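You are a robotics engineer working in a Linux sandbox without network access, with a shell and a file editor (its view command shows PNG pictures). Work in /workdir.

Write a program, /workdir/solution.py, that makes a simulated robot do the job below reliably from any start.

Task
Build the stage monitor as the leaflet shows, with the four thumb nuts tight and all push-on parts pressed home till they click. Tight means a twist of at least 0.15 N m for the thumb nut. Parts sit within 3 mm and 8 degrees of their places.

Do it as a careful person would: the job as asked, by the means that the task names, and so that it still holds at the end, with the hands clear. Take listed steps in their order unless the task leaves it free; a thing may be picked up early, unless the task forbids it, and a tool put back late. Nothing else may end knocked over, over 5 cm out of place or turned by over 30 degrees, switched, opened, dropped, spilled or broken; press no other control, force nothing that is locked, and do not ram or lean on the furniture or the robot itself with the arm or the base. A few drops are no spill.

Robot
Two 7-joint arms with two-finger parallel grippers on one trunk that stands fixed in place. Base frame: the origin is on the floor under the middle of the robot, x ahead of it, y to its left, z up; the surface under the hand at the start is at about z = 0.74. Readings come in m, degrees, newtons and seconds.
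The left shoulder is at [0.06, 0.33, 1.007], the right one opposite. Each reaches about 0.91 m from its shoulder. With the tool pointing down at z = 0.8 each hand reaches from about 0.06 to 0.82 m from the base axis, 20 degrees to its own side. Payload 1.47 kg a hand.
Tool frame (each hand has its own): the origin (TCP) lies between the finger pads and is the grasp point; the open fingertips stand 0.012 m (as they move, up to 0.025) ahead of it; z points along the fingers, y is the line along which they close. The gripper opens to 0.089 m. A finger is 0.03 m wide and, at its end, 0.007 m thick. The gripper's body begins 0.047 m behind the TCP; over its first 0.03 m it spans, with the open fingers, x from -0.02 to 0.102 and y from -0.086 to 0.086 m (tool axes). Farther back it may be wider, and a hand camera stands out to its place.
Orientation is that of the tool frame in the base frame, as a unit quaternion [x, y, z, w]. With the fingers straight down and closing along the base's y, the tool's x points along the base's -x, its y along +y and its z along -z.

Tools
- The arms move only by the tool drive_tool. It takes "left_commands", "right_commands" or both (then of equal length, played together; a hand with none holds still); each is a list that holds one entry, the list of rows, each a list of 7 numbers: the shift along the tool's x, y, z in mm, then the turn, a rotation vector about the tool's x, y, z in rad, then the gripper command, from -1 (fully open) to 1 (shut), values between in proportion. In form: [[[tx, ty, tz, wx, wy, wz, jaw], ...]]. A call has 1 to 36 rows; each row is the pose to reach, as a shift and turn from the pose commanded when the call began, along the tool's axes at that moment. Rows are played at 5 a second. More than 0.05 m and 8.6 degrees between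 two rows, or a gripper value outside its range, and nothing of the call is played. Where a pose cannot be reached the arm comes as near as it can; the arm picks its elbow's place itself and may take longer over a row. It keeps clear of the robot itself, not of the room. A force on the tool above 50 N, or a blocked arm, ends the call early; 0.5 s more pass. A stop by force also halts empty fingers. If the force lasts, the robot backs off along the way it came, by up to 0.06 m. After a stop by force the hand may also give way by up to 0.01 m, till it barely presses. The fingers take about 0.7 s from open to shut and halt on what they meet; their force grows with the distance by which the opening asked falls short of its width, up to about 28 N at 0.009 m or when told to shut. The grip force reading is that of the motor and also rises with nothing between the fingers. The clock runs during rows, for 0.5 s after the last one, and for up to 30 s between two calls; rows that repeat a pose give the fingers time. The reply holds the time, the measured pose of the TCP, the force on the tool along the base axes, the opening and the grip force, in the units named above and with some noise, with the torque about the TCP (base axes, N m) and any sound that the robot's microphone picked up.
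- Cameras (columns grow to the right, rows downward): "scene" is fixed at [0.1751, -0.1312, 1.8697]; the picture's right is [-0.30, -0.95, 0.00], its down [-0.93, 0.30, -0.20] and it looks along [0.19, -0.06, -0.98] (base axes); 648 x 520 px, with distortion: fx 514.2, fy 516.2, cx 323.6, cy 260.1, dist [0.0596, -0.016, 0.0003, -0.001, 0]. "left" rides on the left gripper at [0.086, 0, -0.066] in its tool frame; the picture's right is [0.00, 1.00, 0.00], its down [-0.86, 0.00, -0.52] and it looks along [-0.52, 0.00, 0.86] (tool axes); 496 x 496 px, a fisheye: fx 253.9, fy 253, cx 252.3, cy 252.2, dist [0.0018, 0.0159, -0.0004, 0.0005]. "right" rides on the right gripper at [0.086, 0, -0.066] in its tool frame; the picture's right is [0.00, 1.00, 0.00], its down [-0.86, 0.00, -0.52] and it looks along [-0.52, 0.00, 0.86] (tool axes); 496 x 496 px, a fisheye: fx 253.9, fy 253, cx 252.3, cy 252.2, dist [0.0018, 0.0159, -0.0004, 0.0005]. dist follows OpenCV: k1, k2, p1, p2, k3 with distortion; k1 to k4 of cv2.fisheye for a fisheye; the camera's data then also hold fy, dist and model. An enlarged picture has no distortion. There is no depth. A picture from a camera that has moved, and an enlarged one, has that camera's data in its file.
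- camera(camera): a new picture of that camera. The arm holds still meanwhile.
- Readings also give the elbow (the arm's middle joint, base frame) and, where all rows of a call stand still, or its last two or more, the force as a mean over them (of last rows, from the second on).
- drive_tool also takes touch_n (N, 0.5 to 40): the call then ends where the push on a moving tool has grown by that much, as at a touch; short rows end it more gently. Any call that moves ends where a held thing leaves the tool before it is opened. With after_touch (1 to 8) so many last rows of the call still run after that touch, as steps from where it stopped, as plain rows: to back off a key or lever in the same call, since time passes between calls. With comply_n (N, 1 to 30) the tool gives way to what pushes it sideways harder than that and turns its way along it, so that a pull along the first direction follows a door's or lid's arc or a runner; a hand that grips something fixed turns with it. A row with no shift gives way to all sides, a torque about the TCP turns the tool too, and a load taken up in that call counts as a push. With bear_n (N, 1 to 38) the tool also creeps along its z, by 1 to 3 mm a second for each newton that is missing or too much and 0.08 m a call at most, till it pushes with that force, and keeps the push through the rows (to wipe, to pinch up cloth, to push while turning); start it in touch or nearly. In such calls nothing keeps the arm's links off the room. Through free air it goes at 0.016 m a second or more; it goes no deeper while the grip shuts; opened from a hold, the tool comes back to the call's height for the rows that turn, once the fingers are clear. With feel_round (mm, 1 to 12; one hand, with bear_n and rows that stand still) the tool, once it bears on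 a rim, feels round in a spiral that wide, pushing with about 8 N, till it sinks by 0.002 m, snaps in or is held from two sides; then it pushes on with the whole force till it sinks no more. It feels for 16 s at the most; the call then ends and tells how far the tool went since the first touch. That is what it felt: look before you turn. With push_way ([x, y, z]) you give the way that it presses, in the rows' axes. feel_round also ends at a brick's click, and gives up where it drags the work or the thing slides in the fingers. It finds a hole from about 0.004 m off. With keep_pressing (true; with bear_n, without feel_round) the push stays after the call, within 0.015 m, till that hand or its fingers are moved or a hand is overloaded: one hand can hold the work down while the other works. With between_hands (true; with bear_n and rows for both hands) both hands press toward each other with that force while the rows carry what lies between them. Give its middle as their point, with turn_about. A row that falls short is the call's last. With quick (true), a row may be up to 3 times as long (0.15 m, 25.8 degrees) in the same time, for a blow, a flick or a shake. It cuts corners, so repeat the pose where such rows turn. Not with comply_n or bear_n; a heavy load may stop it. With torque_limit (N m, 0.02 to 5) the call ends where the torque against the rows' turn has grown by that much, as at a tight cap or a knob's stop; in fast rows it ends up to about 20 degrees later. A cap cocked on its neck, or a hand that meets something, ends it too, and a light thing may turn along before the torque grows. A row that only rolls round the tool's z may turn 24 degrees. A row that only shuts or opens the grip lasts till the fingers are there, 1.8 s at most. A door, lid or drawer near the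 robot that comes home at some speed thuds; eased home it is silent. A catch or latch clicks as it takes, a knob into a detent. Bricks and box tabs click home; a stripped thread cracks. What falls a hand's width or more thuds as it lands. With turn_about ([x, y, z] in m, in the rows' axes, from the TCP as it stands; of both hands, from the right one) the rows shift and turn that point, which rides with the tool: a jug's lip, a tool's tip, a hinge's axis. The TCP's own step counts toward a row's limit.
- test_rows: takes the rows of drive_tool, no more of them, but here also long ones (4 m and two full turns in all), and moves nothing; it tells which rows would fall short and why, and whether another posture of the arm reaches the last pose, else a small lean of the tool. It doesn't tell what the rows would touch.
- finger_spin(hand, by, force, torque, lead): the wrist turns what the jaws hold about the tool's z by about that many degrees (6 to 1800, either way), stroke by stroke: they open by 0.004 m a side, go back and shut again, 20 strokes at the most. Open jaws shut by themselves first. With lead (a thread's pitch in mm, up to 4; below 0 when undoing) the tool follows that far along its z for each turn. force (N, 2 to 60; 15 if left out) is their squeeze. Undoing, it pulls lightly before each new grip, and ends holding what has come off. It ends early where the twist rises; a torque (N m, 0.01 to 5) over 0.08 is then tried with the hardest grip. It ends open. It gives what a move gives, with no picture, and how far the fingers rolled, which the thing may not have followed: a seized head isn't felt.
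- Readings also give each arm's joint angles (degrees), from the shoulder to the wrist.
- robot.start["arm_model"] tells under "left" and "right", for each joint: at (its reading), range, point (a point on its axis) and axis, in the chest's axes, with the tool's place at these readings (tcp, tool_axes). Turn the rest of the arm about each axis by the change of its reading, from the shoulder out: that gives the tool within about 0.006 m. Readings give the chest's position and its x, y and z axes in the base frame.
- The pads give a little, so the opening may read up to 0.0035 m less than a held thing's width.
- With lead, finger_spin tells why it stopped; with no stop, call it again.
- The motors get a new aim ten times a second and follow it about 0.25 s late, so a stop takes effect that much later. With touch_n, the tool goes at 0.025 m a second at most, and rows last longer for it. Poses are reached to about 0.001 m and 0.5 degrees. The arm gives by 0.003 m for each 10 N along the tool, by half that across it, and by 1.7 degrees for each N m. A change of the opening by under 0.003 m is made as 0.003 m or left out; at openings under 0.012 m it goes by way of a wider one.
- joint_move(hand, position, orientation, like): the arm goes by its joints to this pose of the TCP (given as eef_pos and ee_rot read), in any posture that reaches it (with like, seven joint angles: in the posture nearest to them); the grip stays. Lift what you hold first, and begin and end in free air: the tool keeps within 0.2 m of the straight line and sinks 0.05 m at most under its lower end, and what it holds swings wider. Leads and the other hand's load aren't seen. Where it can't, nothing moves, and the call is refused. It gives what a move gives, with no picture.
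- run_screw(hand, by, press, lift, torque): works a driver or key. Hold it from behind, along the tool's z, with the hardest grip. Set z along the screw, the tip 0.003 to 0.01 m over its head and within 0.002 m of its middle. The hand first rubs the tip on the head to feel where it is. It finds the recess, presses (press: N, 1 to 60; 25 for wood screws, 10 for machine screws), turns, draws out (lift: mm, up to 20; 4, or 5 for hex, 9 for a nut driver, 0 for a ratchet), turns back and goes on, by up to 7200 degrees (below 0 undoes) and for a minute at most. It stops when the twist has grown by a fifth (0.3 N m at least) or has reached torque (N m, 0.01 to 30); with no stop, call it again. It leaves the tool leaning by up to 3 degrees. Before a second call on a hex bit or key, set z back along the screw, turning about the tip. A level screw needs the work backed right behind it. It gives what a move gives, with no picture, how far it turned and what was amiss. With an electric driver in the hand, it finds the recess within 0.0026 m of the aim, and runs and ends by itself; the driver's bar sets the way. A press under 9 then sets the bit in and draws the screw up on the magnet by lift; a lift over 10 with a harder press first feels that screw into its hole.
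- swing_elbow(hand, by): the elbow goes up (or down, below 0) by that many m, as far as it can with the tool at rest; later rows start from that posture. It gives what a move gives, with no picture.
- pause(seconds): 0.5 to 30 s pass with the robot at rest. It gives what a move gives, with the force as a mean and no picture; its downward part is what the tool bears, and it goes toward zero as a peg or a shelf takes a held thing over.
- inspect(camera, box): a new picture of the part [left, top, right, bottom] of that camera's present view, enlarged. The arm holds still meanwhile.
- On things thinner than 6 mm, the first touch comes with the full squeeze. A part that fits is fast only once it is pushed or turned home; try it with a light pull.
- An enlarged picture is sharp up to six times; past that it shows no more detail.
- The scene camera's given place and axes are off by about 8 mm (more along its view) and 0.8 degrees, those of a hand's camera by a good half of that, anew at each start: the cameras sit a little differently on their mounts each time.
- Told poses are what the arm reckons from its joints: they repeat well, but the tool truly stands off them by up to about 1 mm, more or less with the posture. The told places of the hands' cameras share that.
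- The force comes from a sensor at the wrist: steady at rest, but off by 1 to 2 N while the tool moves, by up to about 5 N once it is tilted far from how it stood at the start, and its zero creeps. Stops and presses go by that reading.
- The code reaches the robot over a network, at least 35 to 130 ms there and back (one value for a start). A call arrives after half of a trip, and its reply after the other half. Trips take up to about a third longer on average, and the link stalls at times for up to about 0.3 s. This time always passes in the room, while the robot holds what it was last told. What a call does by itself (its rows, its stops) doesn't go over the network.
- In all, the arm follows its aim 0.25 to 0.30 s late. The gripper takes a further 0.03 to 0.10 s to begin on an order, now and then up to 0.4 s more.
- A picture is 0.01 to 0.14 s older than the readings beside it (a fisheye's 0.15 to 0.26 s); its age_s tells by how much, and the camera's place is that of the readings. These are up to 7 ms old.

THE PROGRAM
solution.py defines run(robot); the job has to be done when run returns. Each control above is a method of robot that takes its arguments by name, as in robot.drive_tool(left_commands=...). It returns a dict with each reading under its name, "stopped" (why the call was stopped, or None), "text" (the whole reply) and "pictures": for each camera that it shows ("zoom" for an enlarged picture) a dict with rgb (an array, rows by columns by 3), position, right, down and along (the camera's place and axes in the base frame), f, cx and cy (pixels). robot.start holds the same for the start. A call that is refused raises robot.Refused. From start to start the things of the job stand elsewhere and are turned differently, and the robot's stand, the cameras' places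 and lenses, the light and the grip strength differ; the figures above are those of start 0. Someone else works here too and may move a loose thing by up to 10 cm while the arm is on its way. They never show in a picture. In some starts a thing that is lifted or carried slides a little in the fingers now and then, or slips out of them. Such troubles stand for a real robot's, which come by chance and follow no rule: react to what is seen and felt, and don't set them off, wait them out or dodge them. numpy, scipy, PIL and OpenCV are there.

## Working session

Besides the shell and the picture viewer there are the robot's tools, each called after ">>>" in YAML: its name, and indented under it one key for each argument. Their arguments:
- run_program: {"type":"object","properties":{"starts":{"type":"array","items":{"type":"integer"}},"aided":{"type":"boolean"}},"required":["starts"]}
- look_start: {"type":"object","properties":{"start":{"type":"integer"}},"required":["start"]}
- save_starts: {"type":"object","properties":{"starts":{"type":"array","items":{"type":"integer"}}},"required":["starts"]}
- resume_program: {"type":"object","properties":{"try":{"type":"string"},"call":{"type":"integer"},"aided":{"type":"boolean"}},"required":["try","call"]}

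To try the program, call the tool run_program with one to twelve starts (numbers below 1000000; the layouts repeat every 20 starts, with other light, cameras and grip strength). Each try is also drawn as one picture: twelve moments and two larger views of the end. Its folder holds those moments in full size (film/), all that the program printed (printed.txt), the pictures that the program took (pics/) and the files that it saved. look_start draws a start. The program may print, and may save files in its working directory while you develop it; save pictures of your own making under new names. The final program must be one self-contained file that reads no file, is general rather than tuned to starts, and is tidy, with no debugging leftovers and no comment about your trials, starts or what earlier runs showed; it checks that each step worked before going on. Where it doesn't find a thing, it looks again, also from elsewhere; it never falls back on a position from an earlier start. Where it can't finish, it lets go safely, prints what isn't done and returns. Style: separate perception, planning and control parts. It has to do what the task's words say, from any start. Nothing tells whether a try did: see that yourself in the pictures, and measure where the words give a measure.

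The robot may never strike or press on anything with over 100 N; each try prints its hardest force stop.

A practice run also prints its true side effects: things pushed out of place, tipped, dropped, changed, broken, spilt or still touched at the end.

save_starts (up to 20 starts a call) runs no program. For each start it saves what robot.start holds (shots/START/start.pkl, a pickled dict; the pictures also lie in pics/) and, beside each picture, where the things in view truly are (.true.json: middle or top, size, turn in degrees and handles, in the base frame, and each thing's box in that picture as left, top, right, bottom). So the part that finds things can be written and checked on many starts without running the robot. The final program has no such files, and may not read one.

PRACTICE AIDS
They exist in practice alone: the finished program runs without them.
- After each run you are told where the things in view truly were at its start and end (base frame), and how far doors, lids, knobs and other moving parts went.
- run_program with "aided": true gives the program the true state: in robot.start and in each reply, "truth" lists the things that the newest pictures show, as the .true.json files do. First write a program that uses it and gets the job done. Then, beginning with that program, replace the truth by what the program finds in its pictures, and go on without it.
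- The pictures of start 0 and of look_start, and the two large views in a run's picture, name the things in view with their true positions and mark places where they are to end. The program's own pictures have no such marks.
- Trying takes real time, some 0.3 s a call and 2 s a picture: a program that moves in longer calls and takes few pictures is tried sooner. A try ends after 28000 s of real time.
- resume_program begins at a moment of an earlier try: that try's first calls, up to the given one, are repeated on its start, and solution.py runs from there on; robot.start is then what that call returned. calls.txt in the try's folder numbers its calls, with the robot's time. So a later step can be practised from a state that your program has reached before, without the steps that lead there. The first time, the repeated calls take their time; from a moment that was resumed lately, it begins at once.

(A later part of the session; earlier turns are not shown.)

>>> run_program:
  starts: [5]

```text
start 5: the program crashed; ended at 1 s after 4 calls; force stops 0; side effects: none; picture: runs/002_start5/film.png
truly, at the start (base frame, m): woofer gasket middle [0.419, 0.087, 0.755], turned -91.0 degrees; yellow-cone woofer middle [0.571, 0.083, 0.782], turned -91.0 degrees; dome tweeter middle [0.587, -0.495, 0.763], turned -90.0 degrees; port tube middle [0.582, -0.557, 0.764], turned 30.0 degrees; port tube middle [0.554, -0.659, 0.764], turned 84.0 degrees; thumb nut middle [0.43, -0.48, 0.751], turned -90.0 degrees; thumb nut middle [0.468, -0.616, 0.751], turned -163.0 degrees; thumb nut middle [0.6, -0.621, 0.751], turned -20.0 degrees; thumb nut middle [0.514, -0.615, 0.751], turned -85.0 degrees; tweeter horn middle [0.505, -0.495, 0.757], turned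 -90.0 degrees; guard bar middle [0.538, -0.014, 0.771], turned -91.0 degrees; guard bar middle [0.537, -0.056, 0.771], turned -91.0 degrees; rubber bumper middle [0.36, -0.48, 0.753], turned -90.0 degrees; rubber bumper middle [0.37, -0.721, 0.748], turned -48.0 degrees; rubber bumper middle [0.349, -0.597, 0.753], turned -25.0 degrees; rubber bumper middle [0.36, -0.648, 0.753], turned -90.0 degrees
truly, at the end (base frame, m): woofer gasket middle [0.419, 0.087, 0.755], turned -91.0 degrees; yellow-cone woofer middle [0.571, 0.083, 0.782], turned -91.0 degrees; dome tweeter middle [0.587, -0.495, 0.763], turned -90.0 degrees; port tube middle [0.582, -0.557, 0.764], turned 30.0 degrees; port tube middle [0.554, -0.659, 0.764], turned 84.0 degrees; thumb nut middle [0.43, -0.48, 0.751], turned -90.0 degrees; thumb nut middle [0.468, -0.616, 0.751], turned -163.0 degrees; thumb nut middle [0.6, -0.621, 0.751], turned -20.0 degrees; thumb nut middle [0.514, -0.615, 0.751], turned -85.0 degrees; tweeter horn middle [0.505, -0.495, 0.757], turned -90.0 degrees; guard bar middle [0.538, -0.014, 0.771], turned -91.0 degrees; guard bar middle [0.537, -0.056, 0.771], turned -91.0 degrees; rubber bumper middle [0.36, -0.48, 0.753], turned -90.0 degrees; rubber bumper middle [0.37, -0.721, 0.748], turned -48.0 degrees; rubber bumper middle [0.349, -0.597, 0.753], turned -25.0 degrees; rubber bumper middle [0.36, -0.648, 0.753], turned -90.0 degrees
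leaf_all (520, 648, 3) {'position': array([ 0.1843, -0.3116,  1.8561]), 'right': array([-0.1239, -0.9923,  0.    ]), 'down': array([-0.9567,  0.1195, -0.2654]), 'along': array([ 0.2634, -0.0329, -0.9641]), 'f': 1398.4, 'cx': 533.5, 'cy': 635.3, 'age_s': 0.079}
2.47 times; it has an f, cx and cy of its own
dict_keys(['stopped', 'text', '2.47 times; it has an f, cx and cy of its own', 'pictures'])
leaf_00 (520, 648, 3) {'position': array([ 0.1843, -0.3116,  1.8561]), 'right': array([-0.1239, -0.9923,  0.    ]), 'down': array([-0.9567,  0.1195, -0.2654]), 'along': array([ 0.2634, -0.0329, -0.9641]), 'f': 3338.2, 'cx': 1216.5, 'cy': 1476.6, 'age_s': 0.072}
leaf_01 (520, 648, 3) {'position': array([ 0.1843, -0.3116,  1.8561]), 'right': array([-0.1239, -0.9923,  0.    ]), 'down': array([-0.9567,  0.1195, -0.2654]), 'along': array([ 0.2634, -0.0329, -0.9641]), 'f': 3344.3, 'cx': 870.3, 'cy': 1481.6, 'age_s': 0.121}
Traceback (most recent call last):
  File "solution.py", line 15, in run
    z('scene',[x-5,y-25+ (0 if x<200 else -15),x+85,y+65+(0 if x<200 else -15)],'leaf_%02d'%k); k+=1
    ~^^^^^^^^^^^^^^^^^^^^^^^^^^^^^^^^^^^^^^^^^^^^^^^^^^^^^^^^^^^^^^^^^^^^^^^^^^^^^^^^^^^^^^^^^
  File "solution.py", line 5, in z
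    r = robot.inspect(camera=cam, box=box)
Refused: -10 is not a number from 0 to 520
```

```bash
cd /workdir; ls -R runs | head -50; cat runs/002_start5/calls.txt
```

```text
runs:
002_start5

runs/002_start5:
calls.txt
film
film.png
leaf_00.png
leaf_01.png
leaf_all.png
pics
printed.txt
solution.py

runs/002_start5/film:
00_0s.png
01_0s.png
02_0s.png
03_0s.png
04_0s.png
05_0s.png
06_1s.png
07_1s.png
08_1s.png
09_1s.png
10_1s.png
11_1s.png

runs/002_start5/pics:
000_left.json
000_left.png
000_right.json
000_right.png
000_scene.json
000_scene.png
001_zoom.json
001_zoom.png
002_zoom.json
002_zoom.png
003_zoom.json
003_zoom.png
1 0.1 s inspect
2 0.3 s inspect
3 0.6 s inspect
```

View /workdir/runs/002_start5/leaf_all.png

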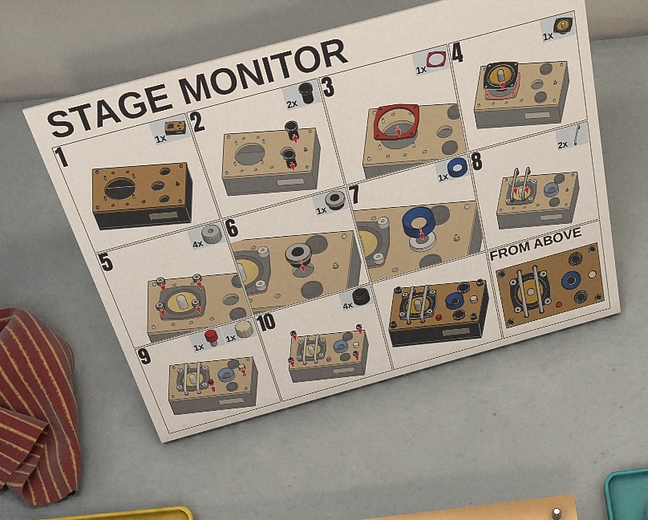

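View /workdir/runs/002_start5/film.png

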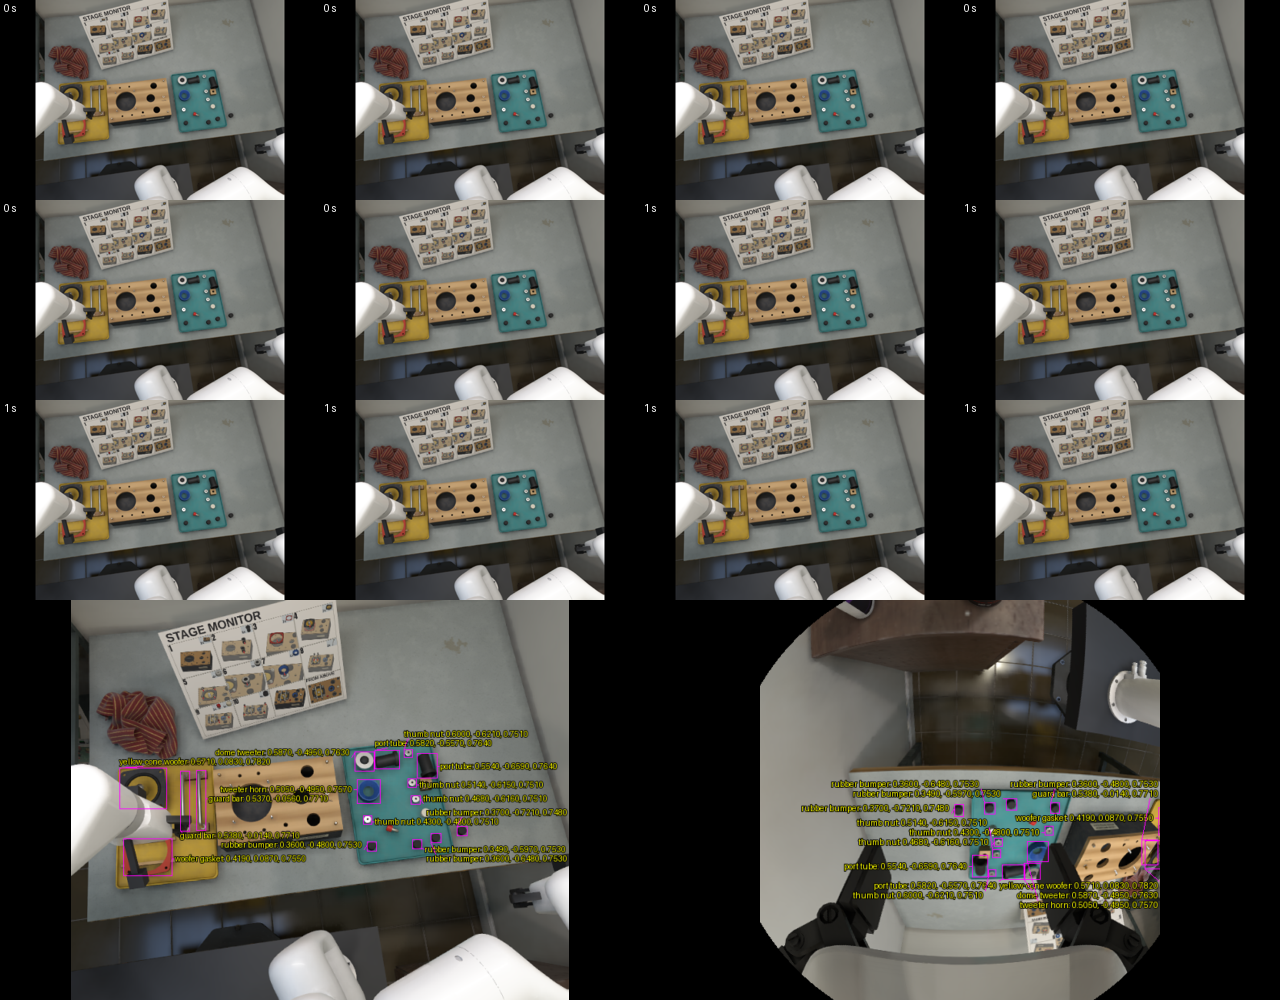

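```bash
cd /workdir; cat > solution.py <<'EOF'
import numpy as np
from PIL import Image
def run(robot):
    def z(cam, box, name):
        r = robot.inspect(camera=cam, box=box)
        p = r['pictures']['zoom']
        Image.fromarray(p['rgb']).save(name+'.png')
        return r
    k=0
    for (x,y) in [(163,77),(216,62),(270,50),(322,37),(180,120),(228,108),(276,92),(326,78),(193,155),(238,143),(284,128),(332,116)]:
        z('scene',[x-40,max(0,y-32),x+40,max(0,y-32)+64],'leaf_%02d'%k); k+=1
    z('scene',[180,190,370,335],'cab')
    z('scene',[345,170,510,350],'tray')
    z('scene',[130,195,200,315],'bars')
EOF
```

```text
(no output)
```

>>> run_program:
  starts: [5]

```text
start 5: the program ran to its end; ended at 4 s after 15 calls; force stops 0; side effects: none; picture: runs/003_start5/film.png
truly, at the start (base frame, m): woofer gasket middle [0.419, 0.087, 0.755], turned -91.0 degrees; yellow-cone woofer middle [0.571, 0.083, 0.782], turned -91.0 degrees; dome tweeter middle [0.587, -0.495, 0.763], turned -90.0 degrees; port tube middle [0.582, -0.557, 0.764], turned 30.0 degrees; port tube middle [0.554, -0.659, 0.764], turned 84.0 degrees; thumb nut middle [0.43, -0.48, 0.751], turned -90.0 degrees; thumb nut middle [0.468, -0.616, 0.751], turned -163.0 degrees; thumb nut middle [0.6, -0.621, 0.751], turned -20.0 degrees; thumb nut middle [0.514, -0.615, 0.751], turned -85.0 degrees; tweeter horn middle [0.505, -0.495, 0.757], turned -90.0 degrees; guard bar middle [0.538, -0.014, 0.771], turned -91.0 degrees; guard bar middle [0.537, -0.056, 0.771], turned -91.0 degrees; rubber bumper middle [0.36, -0.48, 0.753], turned -90.0 degrees; rubber bumper middle [0.37, -0.721, 0.748], turned -48.0 degrees; rubber bumper middle [0.349, -0.597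, 0.753], turned -25.0 degrees; rubber bumper middle [0.36, -0.648, 0.753], turned -90.0 degrees
truly, at the end (base frame, m): woofer gasket middle [0.419, 0.087, 0.755], turned -91.0 degrees; yellow-cone woofer middle [0.571, 0.083, 0.782], turned -91.0 degrees; dome tweeter middle [0.587, -0.495, 0.763], turned -90.0 degrees; port tube middle [0.582, -0.557, 0.764], turned 30.0 degrees; port tube middle [0.554, -0.659, 0.764], turned 84.0 degrees; thumb nut middle [0.43, -0.48, 0.751], turned -90.0 degrees; thumb nut middle [0.468, -0.616, 0.751], turned -163.0 degrees; thumb nut middle [0.6, -0.621, 0.751], turned -20.0 degrees; thumb nut middle [0.514, -0.615, 0.751], turned -85.0 degrees; tweeter horn middle [0.505, -0.495, 0.757], turned -90.0 degrees; guard bar middle [0.538, -0.014, 0.771], turned -91.0 degrees; guard bar middle [0.537, -0.056, 0.771], turned -91.0 degrees; rubber bumper middle [0.36, -0.48, 0.753], turned -90.0 degrees; rubber bumper middle [0.37, -0.721, 0.748], turned -48.0 degrees; rubber bumper middle [0.349, -0.597, 0.753], turned -25.0 degrees; rubber bumper middle [0.36, -0.648, 0.753], turned -90.0 degrees
```

```bash
cd /workdir; mkdir -p dev; cat > dev/mont.py <<'EOF'
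import sys
from PIL import Image, ImageDraw
def mont(files,out,cols=2,size=None,label=True):
    ims=[Image.open(f).convert('RGB') if isinstance(f,str) else Image.fromarray(f) for f in files]
    if size: ims=[i.resize((size,int(i.height*size/i.width)),Image.LANCZOS) for i in ims]
    w=max(i.width for i in ims);h=max(i.height for i in ims)
    rows=(len(ims)+cols-1)//cols
    M=Image.new('RGB',(w*cols,h*rows))
    for k,i in enumerate(ims):
        if label and isinstance(files[k],str): ImageDraw.Draw(i).text((3,3),files[k].split('/')[-1],fill=(255,255,0))
        M.paste(i,((k%cols)*w,(k//cols)*h))
    M.save(out)
if __name__=='__main__':
    mont(sys.argv[4:],sys.argv[1],int(sys.argv[2]),int(sys.argv[3]) or None)
EOF
cd runs/003_start5; python3 ../../dev/mont.py /tmp/a.png 3 0 leaf_0[1-6].png;  python3 ../../dev/mont.py /tmp/b.png 3 0 leaf_0[7-9].png leaf_1*.png cab.png
```

```text
(no output)
```

View /tmp/a.png

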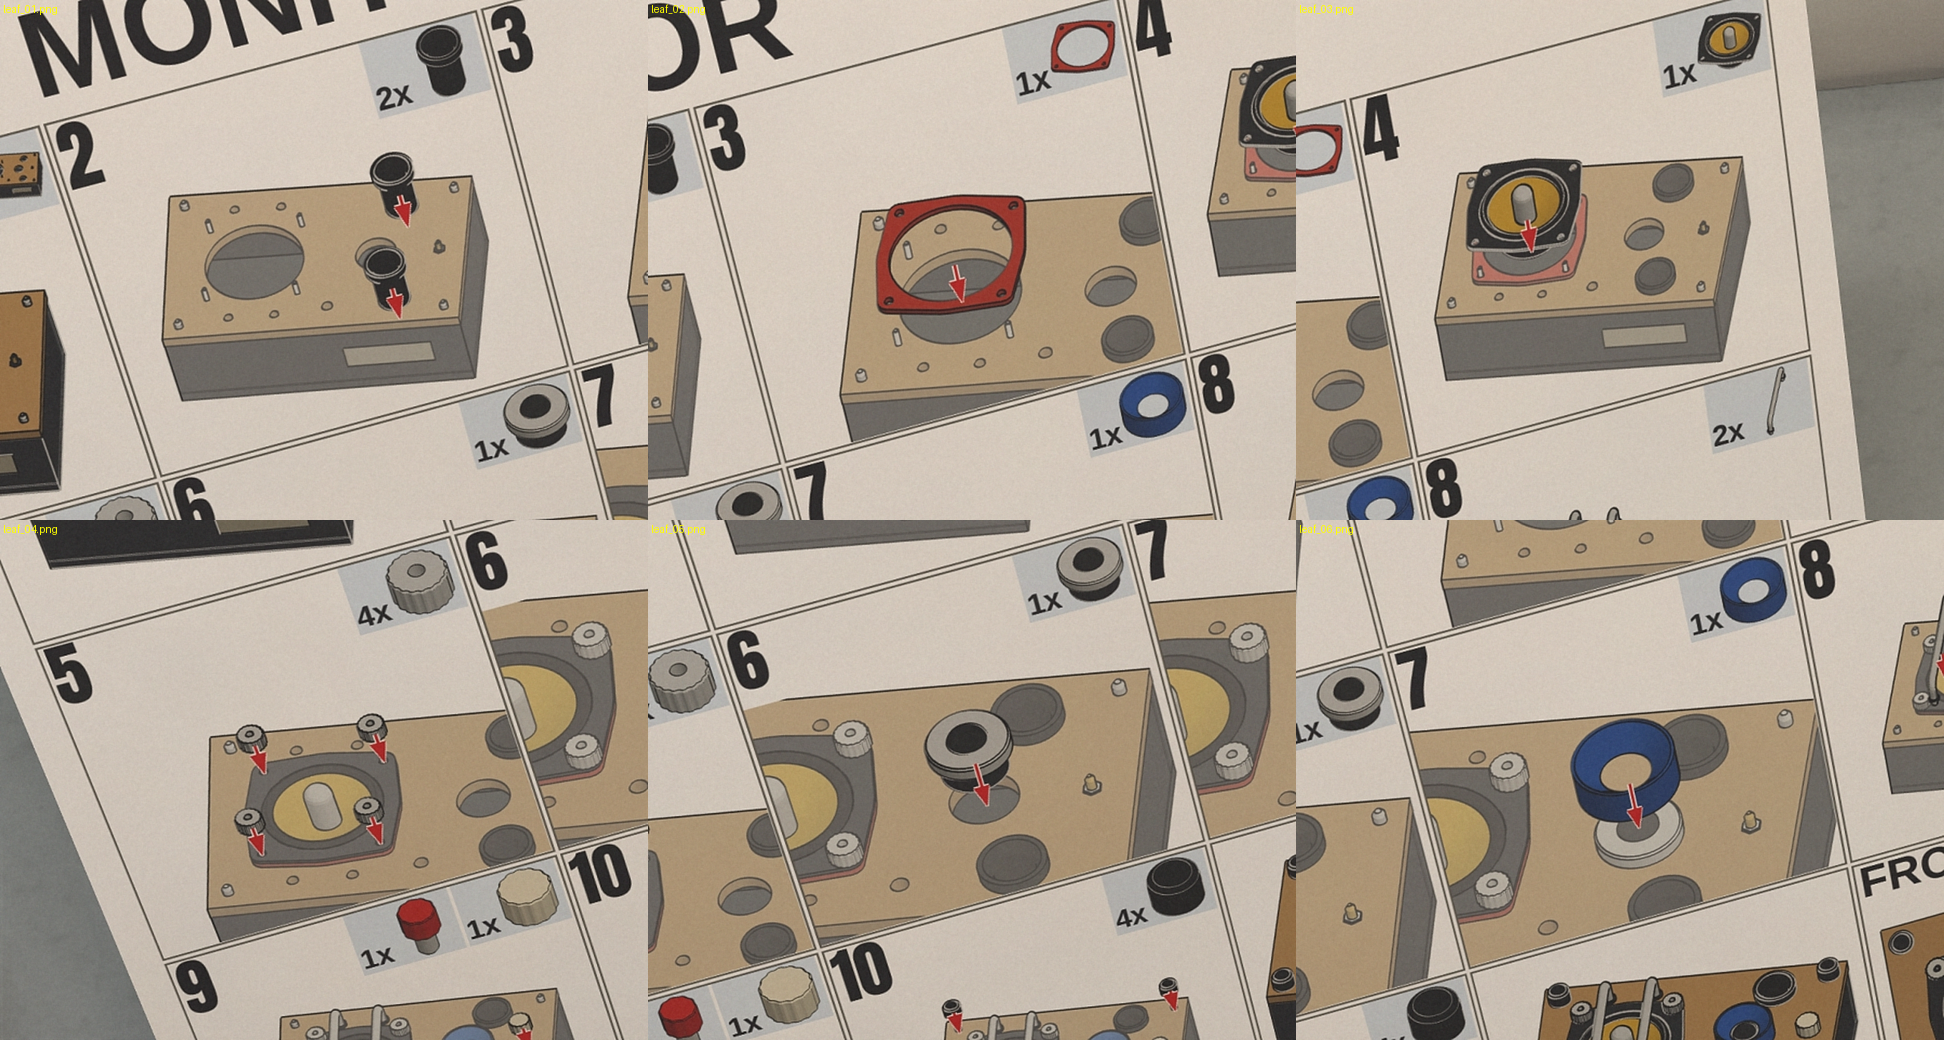

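View /tmp/b.png

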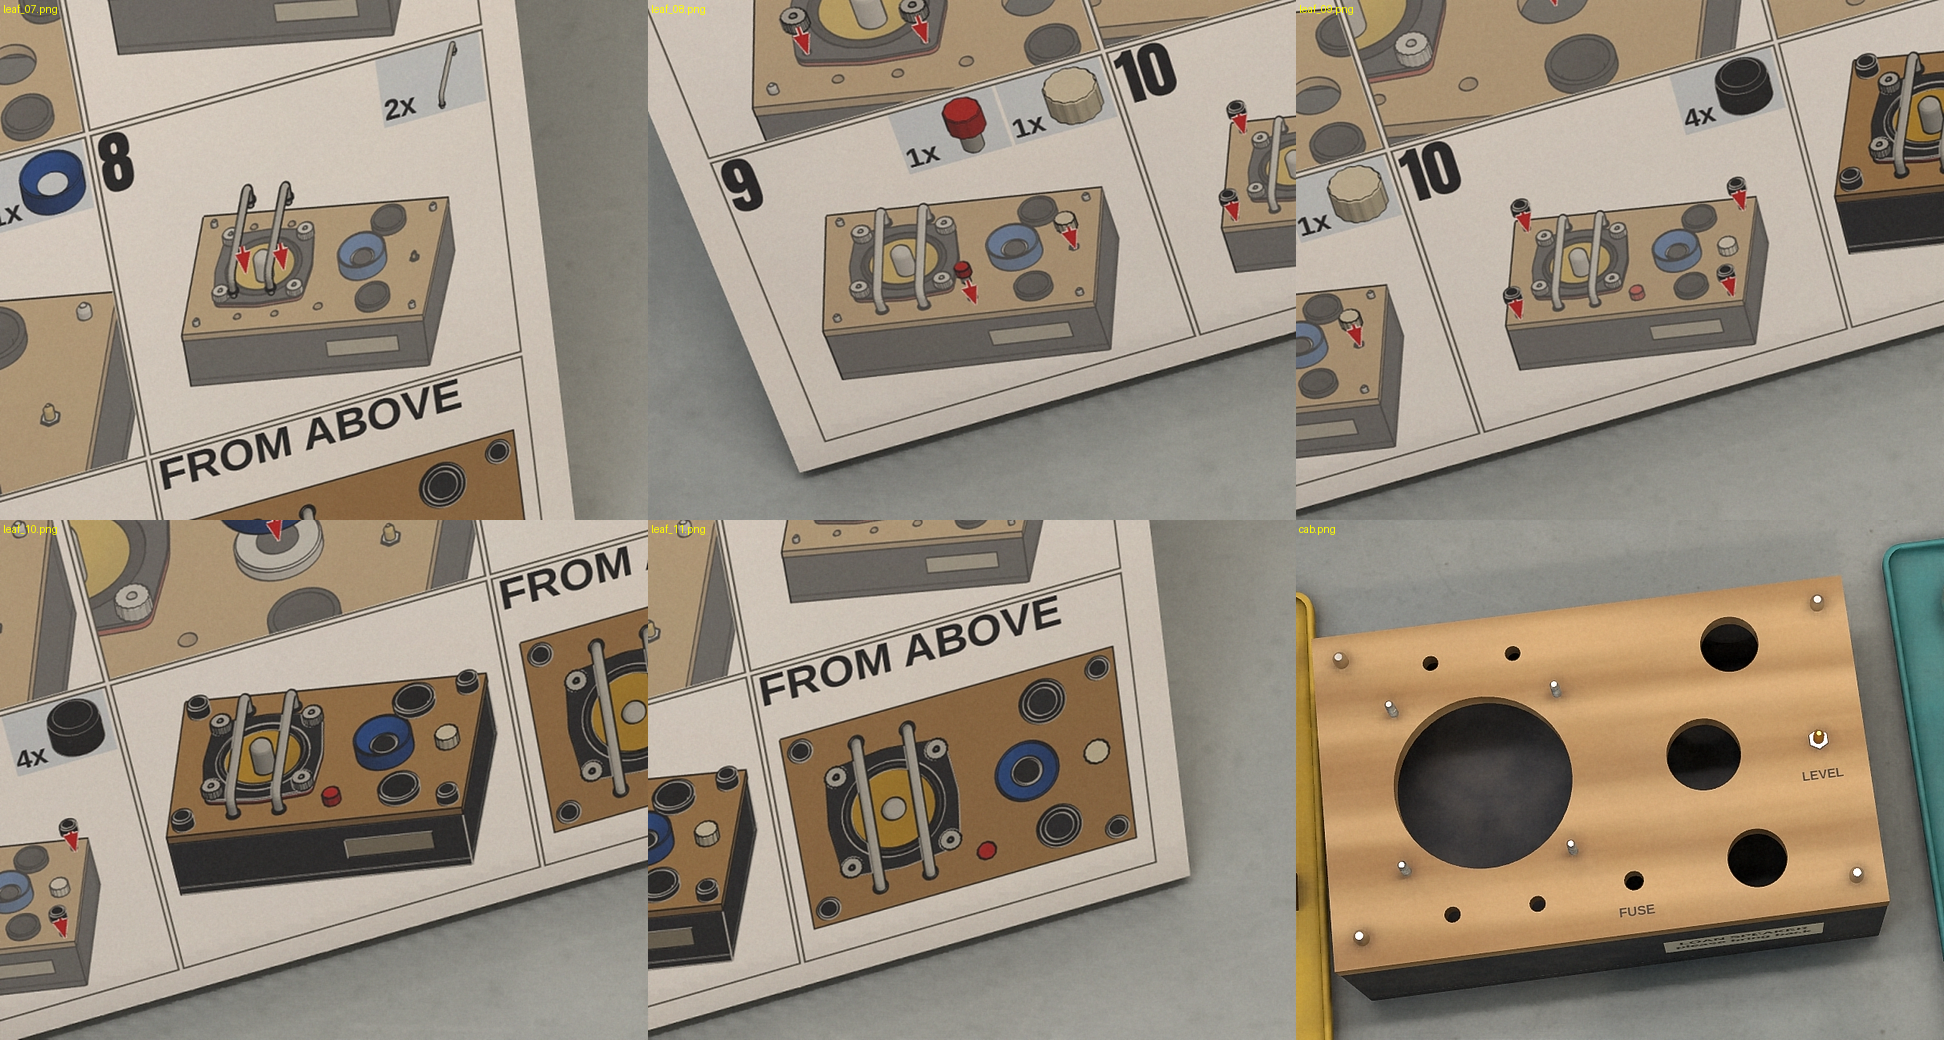

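```bash
cd /workdir/runs/003_start5; python3 ../../dev/mont.py /tmp/a.png 2 0 tray.png bars.png; cd /workdir; python3 - <<'EOF'
from PIL import Image
import sys
sys.path.insert(0,'dev')
from mont import mont
mont([f'shots/{s}/pics/000_right.png' for s in range(20)],'/tmp/b.png',5)
mont([f'shots/{s}/pics/000_left.png' for s in range(20)],'/tmp/c.png',5)
EOF
```

```text
(no output)
```

View /tmp/a.png

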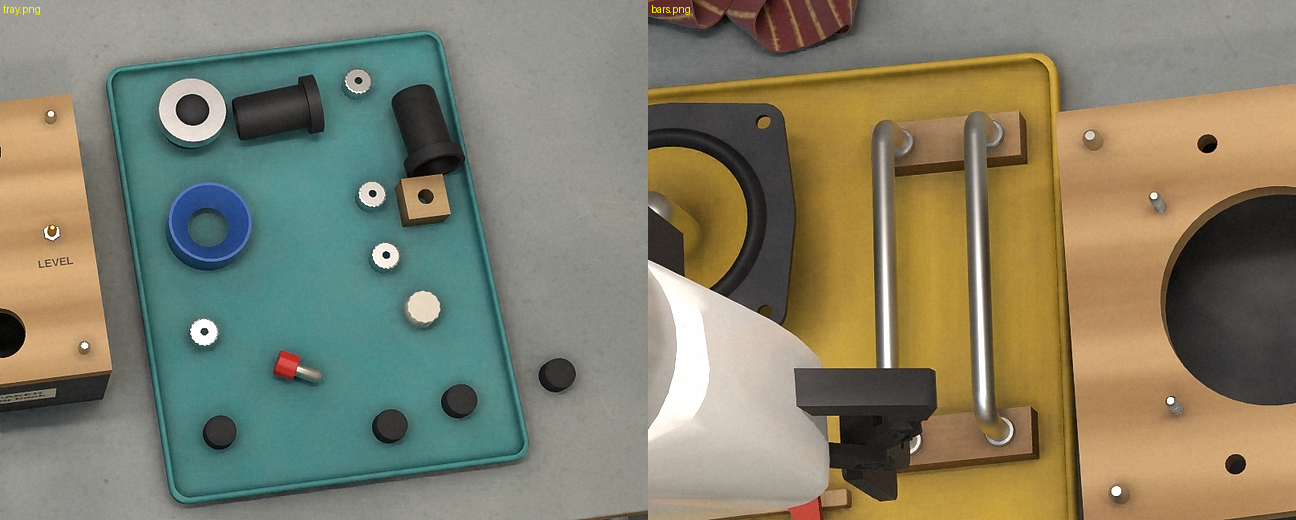

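View /tmp/b.png

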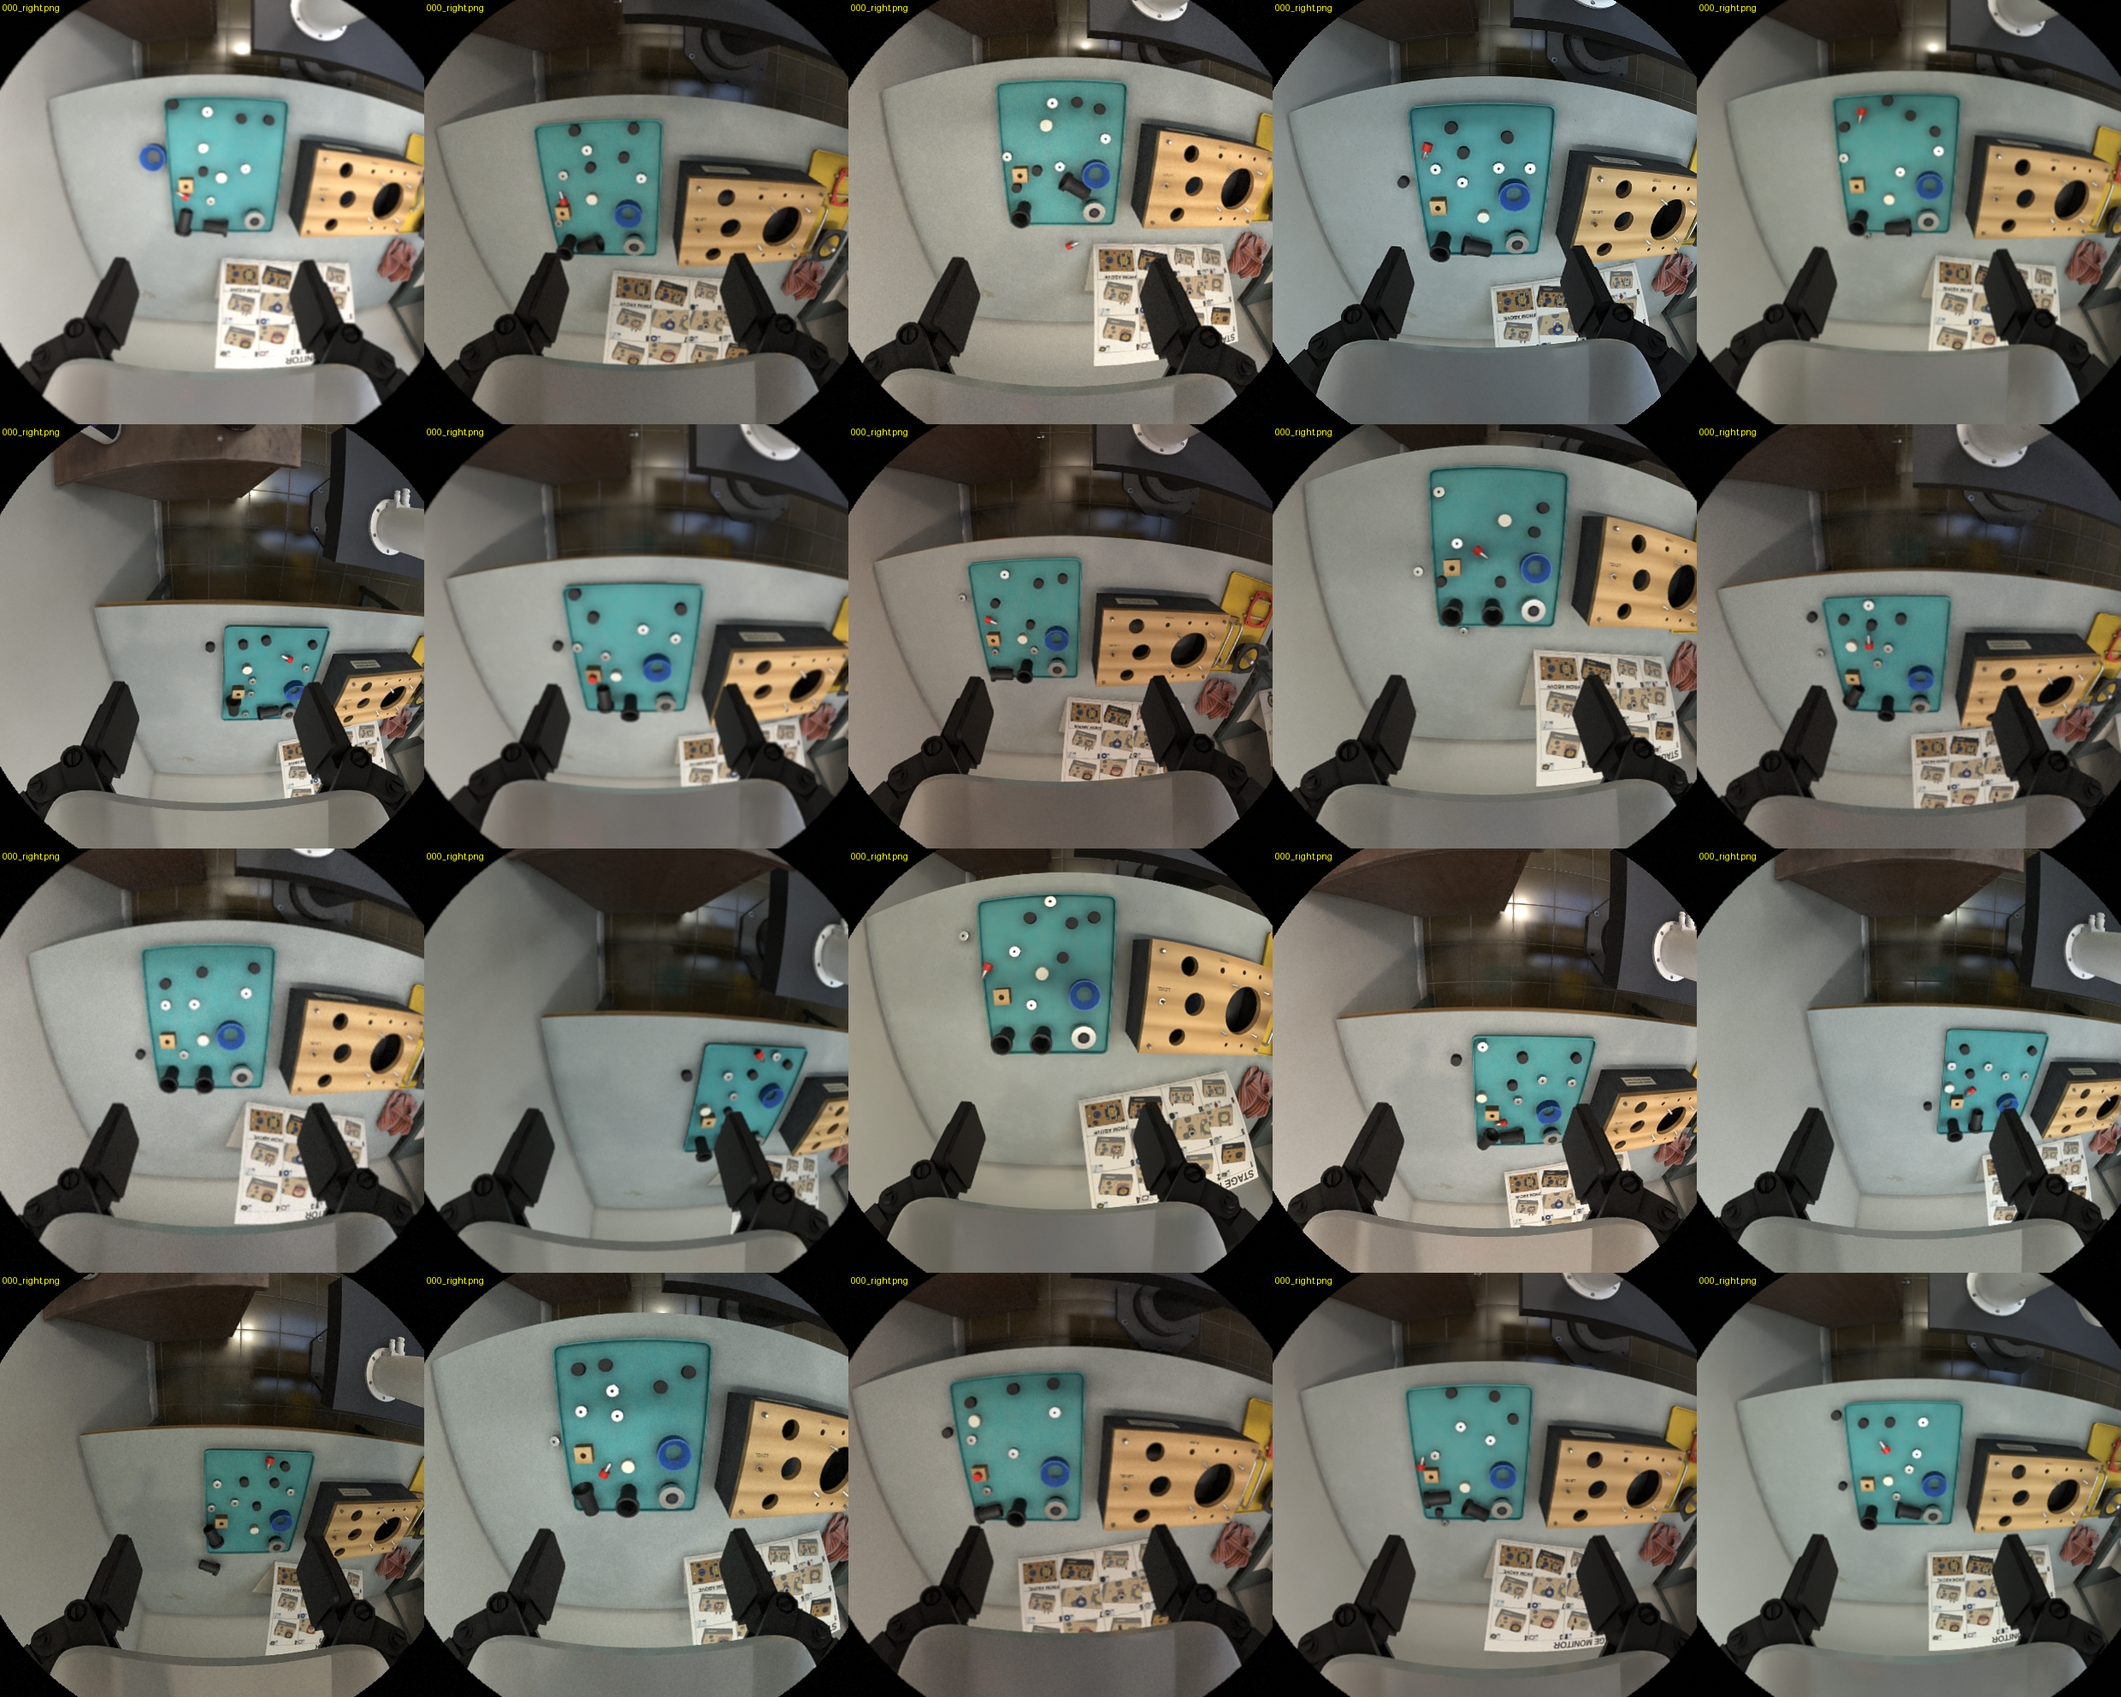

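View /tmp/c.png

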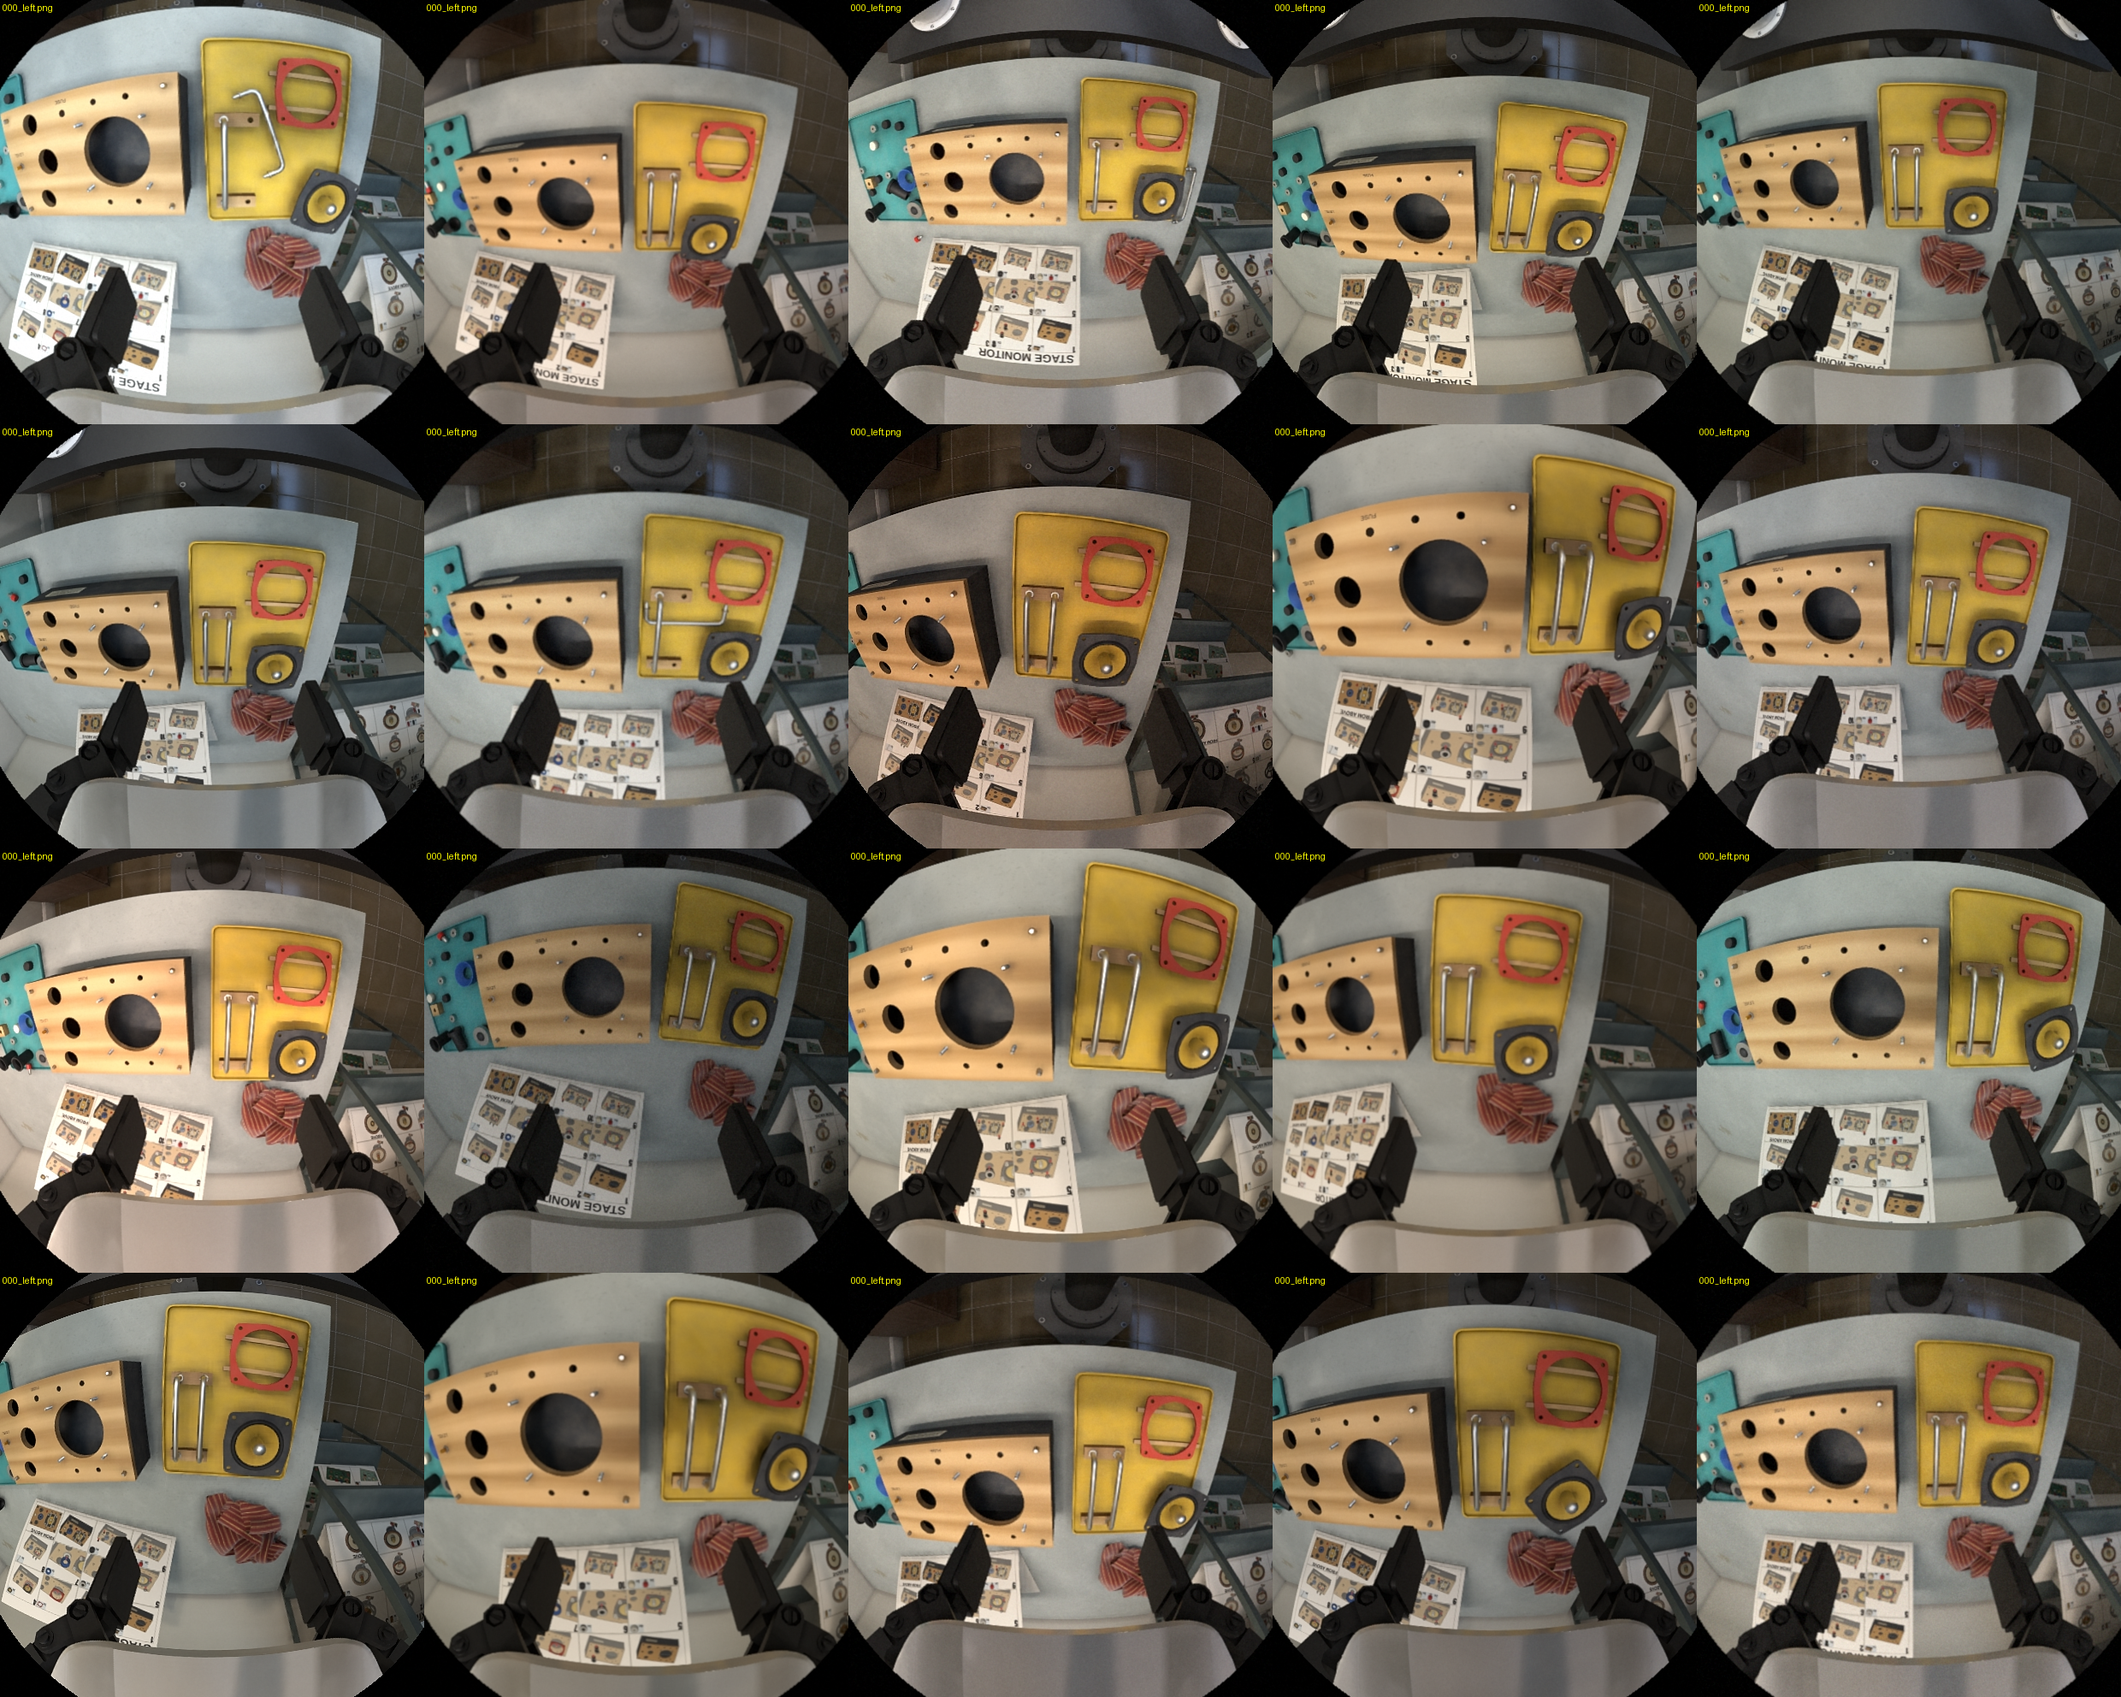

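```bash
cd /workdir; cat > dev/base.py <<'EOF'
import numpy as np, pickle, time
from scipy.spatial.transform import Rotation as Rot
def down(yaw):
    c,s=np.cos(np.radians(yaw)),np.sin(np.radians(yaw))
    return np.array([[c,s,0],[s,-c,0],[0,0,-1.]])
class Arm:
    def __init__(s,robot,side):
        s.robot=robot;s.side=side;s.upd(robot.start);s.jaw=-1
    def upd(s,r):
        s.r=r
        s.p=np.array(r[s.side+'_eef_pos']);s.R=Rot.from_quat(r[s.side+'_ee_rot']).as_matrix()
    def rows(s,p,R,step=0.04,astep=8,via=None):
        d=s.R.T@(np.array(p)-s.p); w=Rot.from_matrix(s.R.T@R).as_rotvec()
        n=max(1,int(np.ceil(max(np.linalg.norm(d)/step,np.degrees(np.linalg.norm(w))/astep))))
        return [[*(1000*d*k/n),*(w*k/n),s.jaw] for k in range(1,n+1)]
    def drive(s,rows,**kw):
        t=time.time()
        r=s.robot.drive_tool(**{s.side+'_commands':[[[float(x) for x in q] for q in rows]]},**kw); s.upd(r)
        s.wall=time.time()-t
        return r
    def go(s,p,R=None,step=0.04,astep=8,**kw):
        R=s.R if R is None else R
        r=s.drive(s.rows(p,R,step,astep),**kw)
        print(s.side,'go',np.round(p,4),'err mm',np.round(1000*(s.p-p),1),'deg %.2f'%np.degrees(Rot.from_matrix(s.R.T@R).magnitude()),r['stopped'],r['t'],r[s.side+'_joint angles'],'wall %.1f'%s.wall)
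        return r
EOF
cat dev/base.py > solution.py; cat >> solution.py <<'EOF'
def run(robot):
    L=Arm(robot,'left');A=Arm(robot,'right')
    r=L.go([0.40,0.2,1.05],down(-135))
    print(r['text']);print(r.keys(),r.get('pictures',{}).keys())
    A.go([0.40,-0.5,1.05],down(135))
    A.go([0.45,-0.3,1.05],down(90))
    log=[]
    for p,y in [([0.46,-0.29,1.0],90),([0.50,-0.29,1.0],90),([0.42,-0.29,0.95],45),([0.40,-0.21,1.0],0),([0.42,-0.13,0.95],-45),([0.46,-0.12,1.0],-90),([0.50,-0.12,0.93],-135),([0.46,-0.12,0.93],-90),([0.46,-0.2,0.93],-90)]:
        A.go(p,down(y))
        t=time.time();r=robot.camera(camera='right');t1=time.time()
        z=robot.inspect(camera='right',box=[100,0,400,300]);t2=time.time()
        q=robot.pause(seconds=0.5)
        print('cam',t1-t,t2-t1,z['text'],A.p,q['right_eef_pos'],A.r['right_ee_rot'],q['right_ee_rot'],r['pictures']['right']['position'],z['pictures']['zoom']['position'])
        log.append((A.r,r,z,q))
    print(r['text'],r.keys())
    print({k:v for k,v in z['pictures']['zoom'].items() if k!='rgb'},z['pictures']['zoom']['rgb'].shape)
    print(robot.test_rows(right_commands=[[[0,0,0,0,0,3.,-1],[0,0,0,0,0,-3.,-1],[-600,0,0,0,0,0,-1]]]))
    pickle.dump(log,open('log.pkl','wb'))
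EOF
```

```text
(no output)
```

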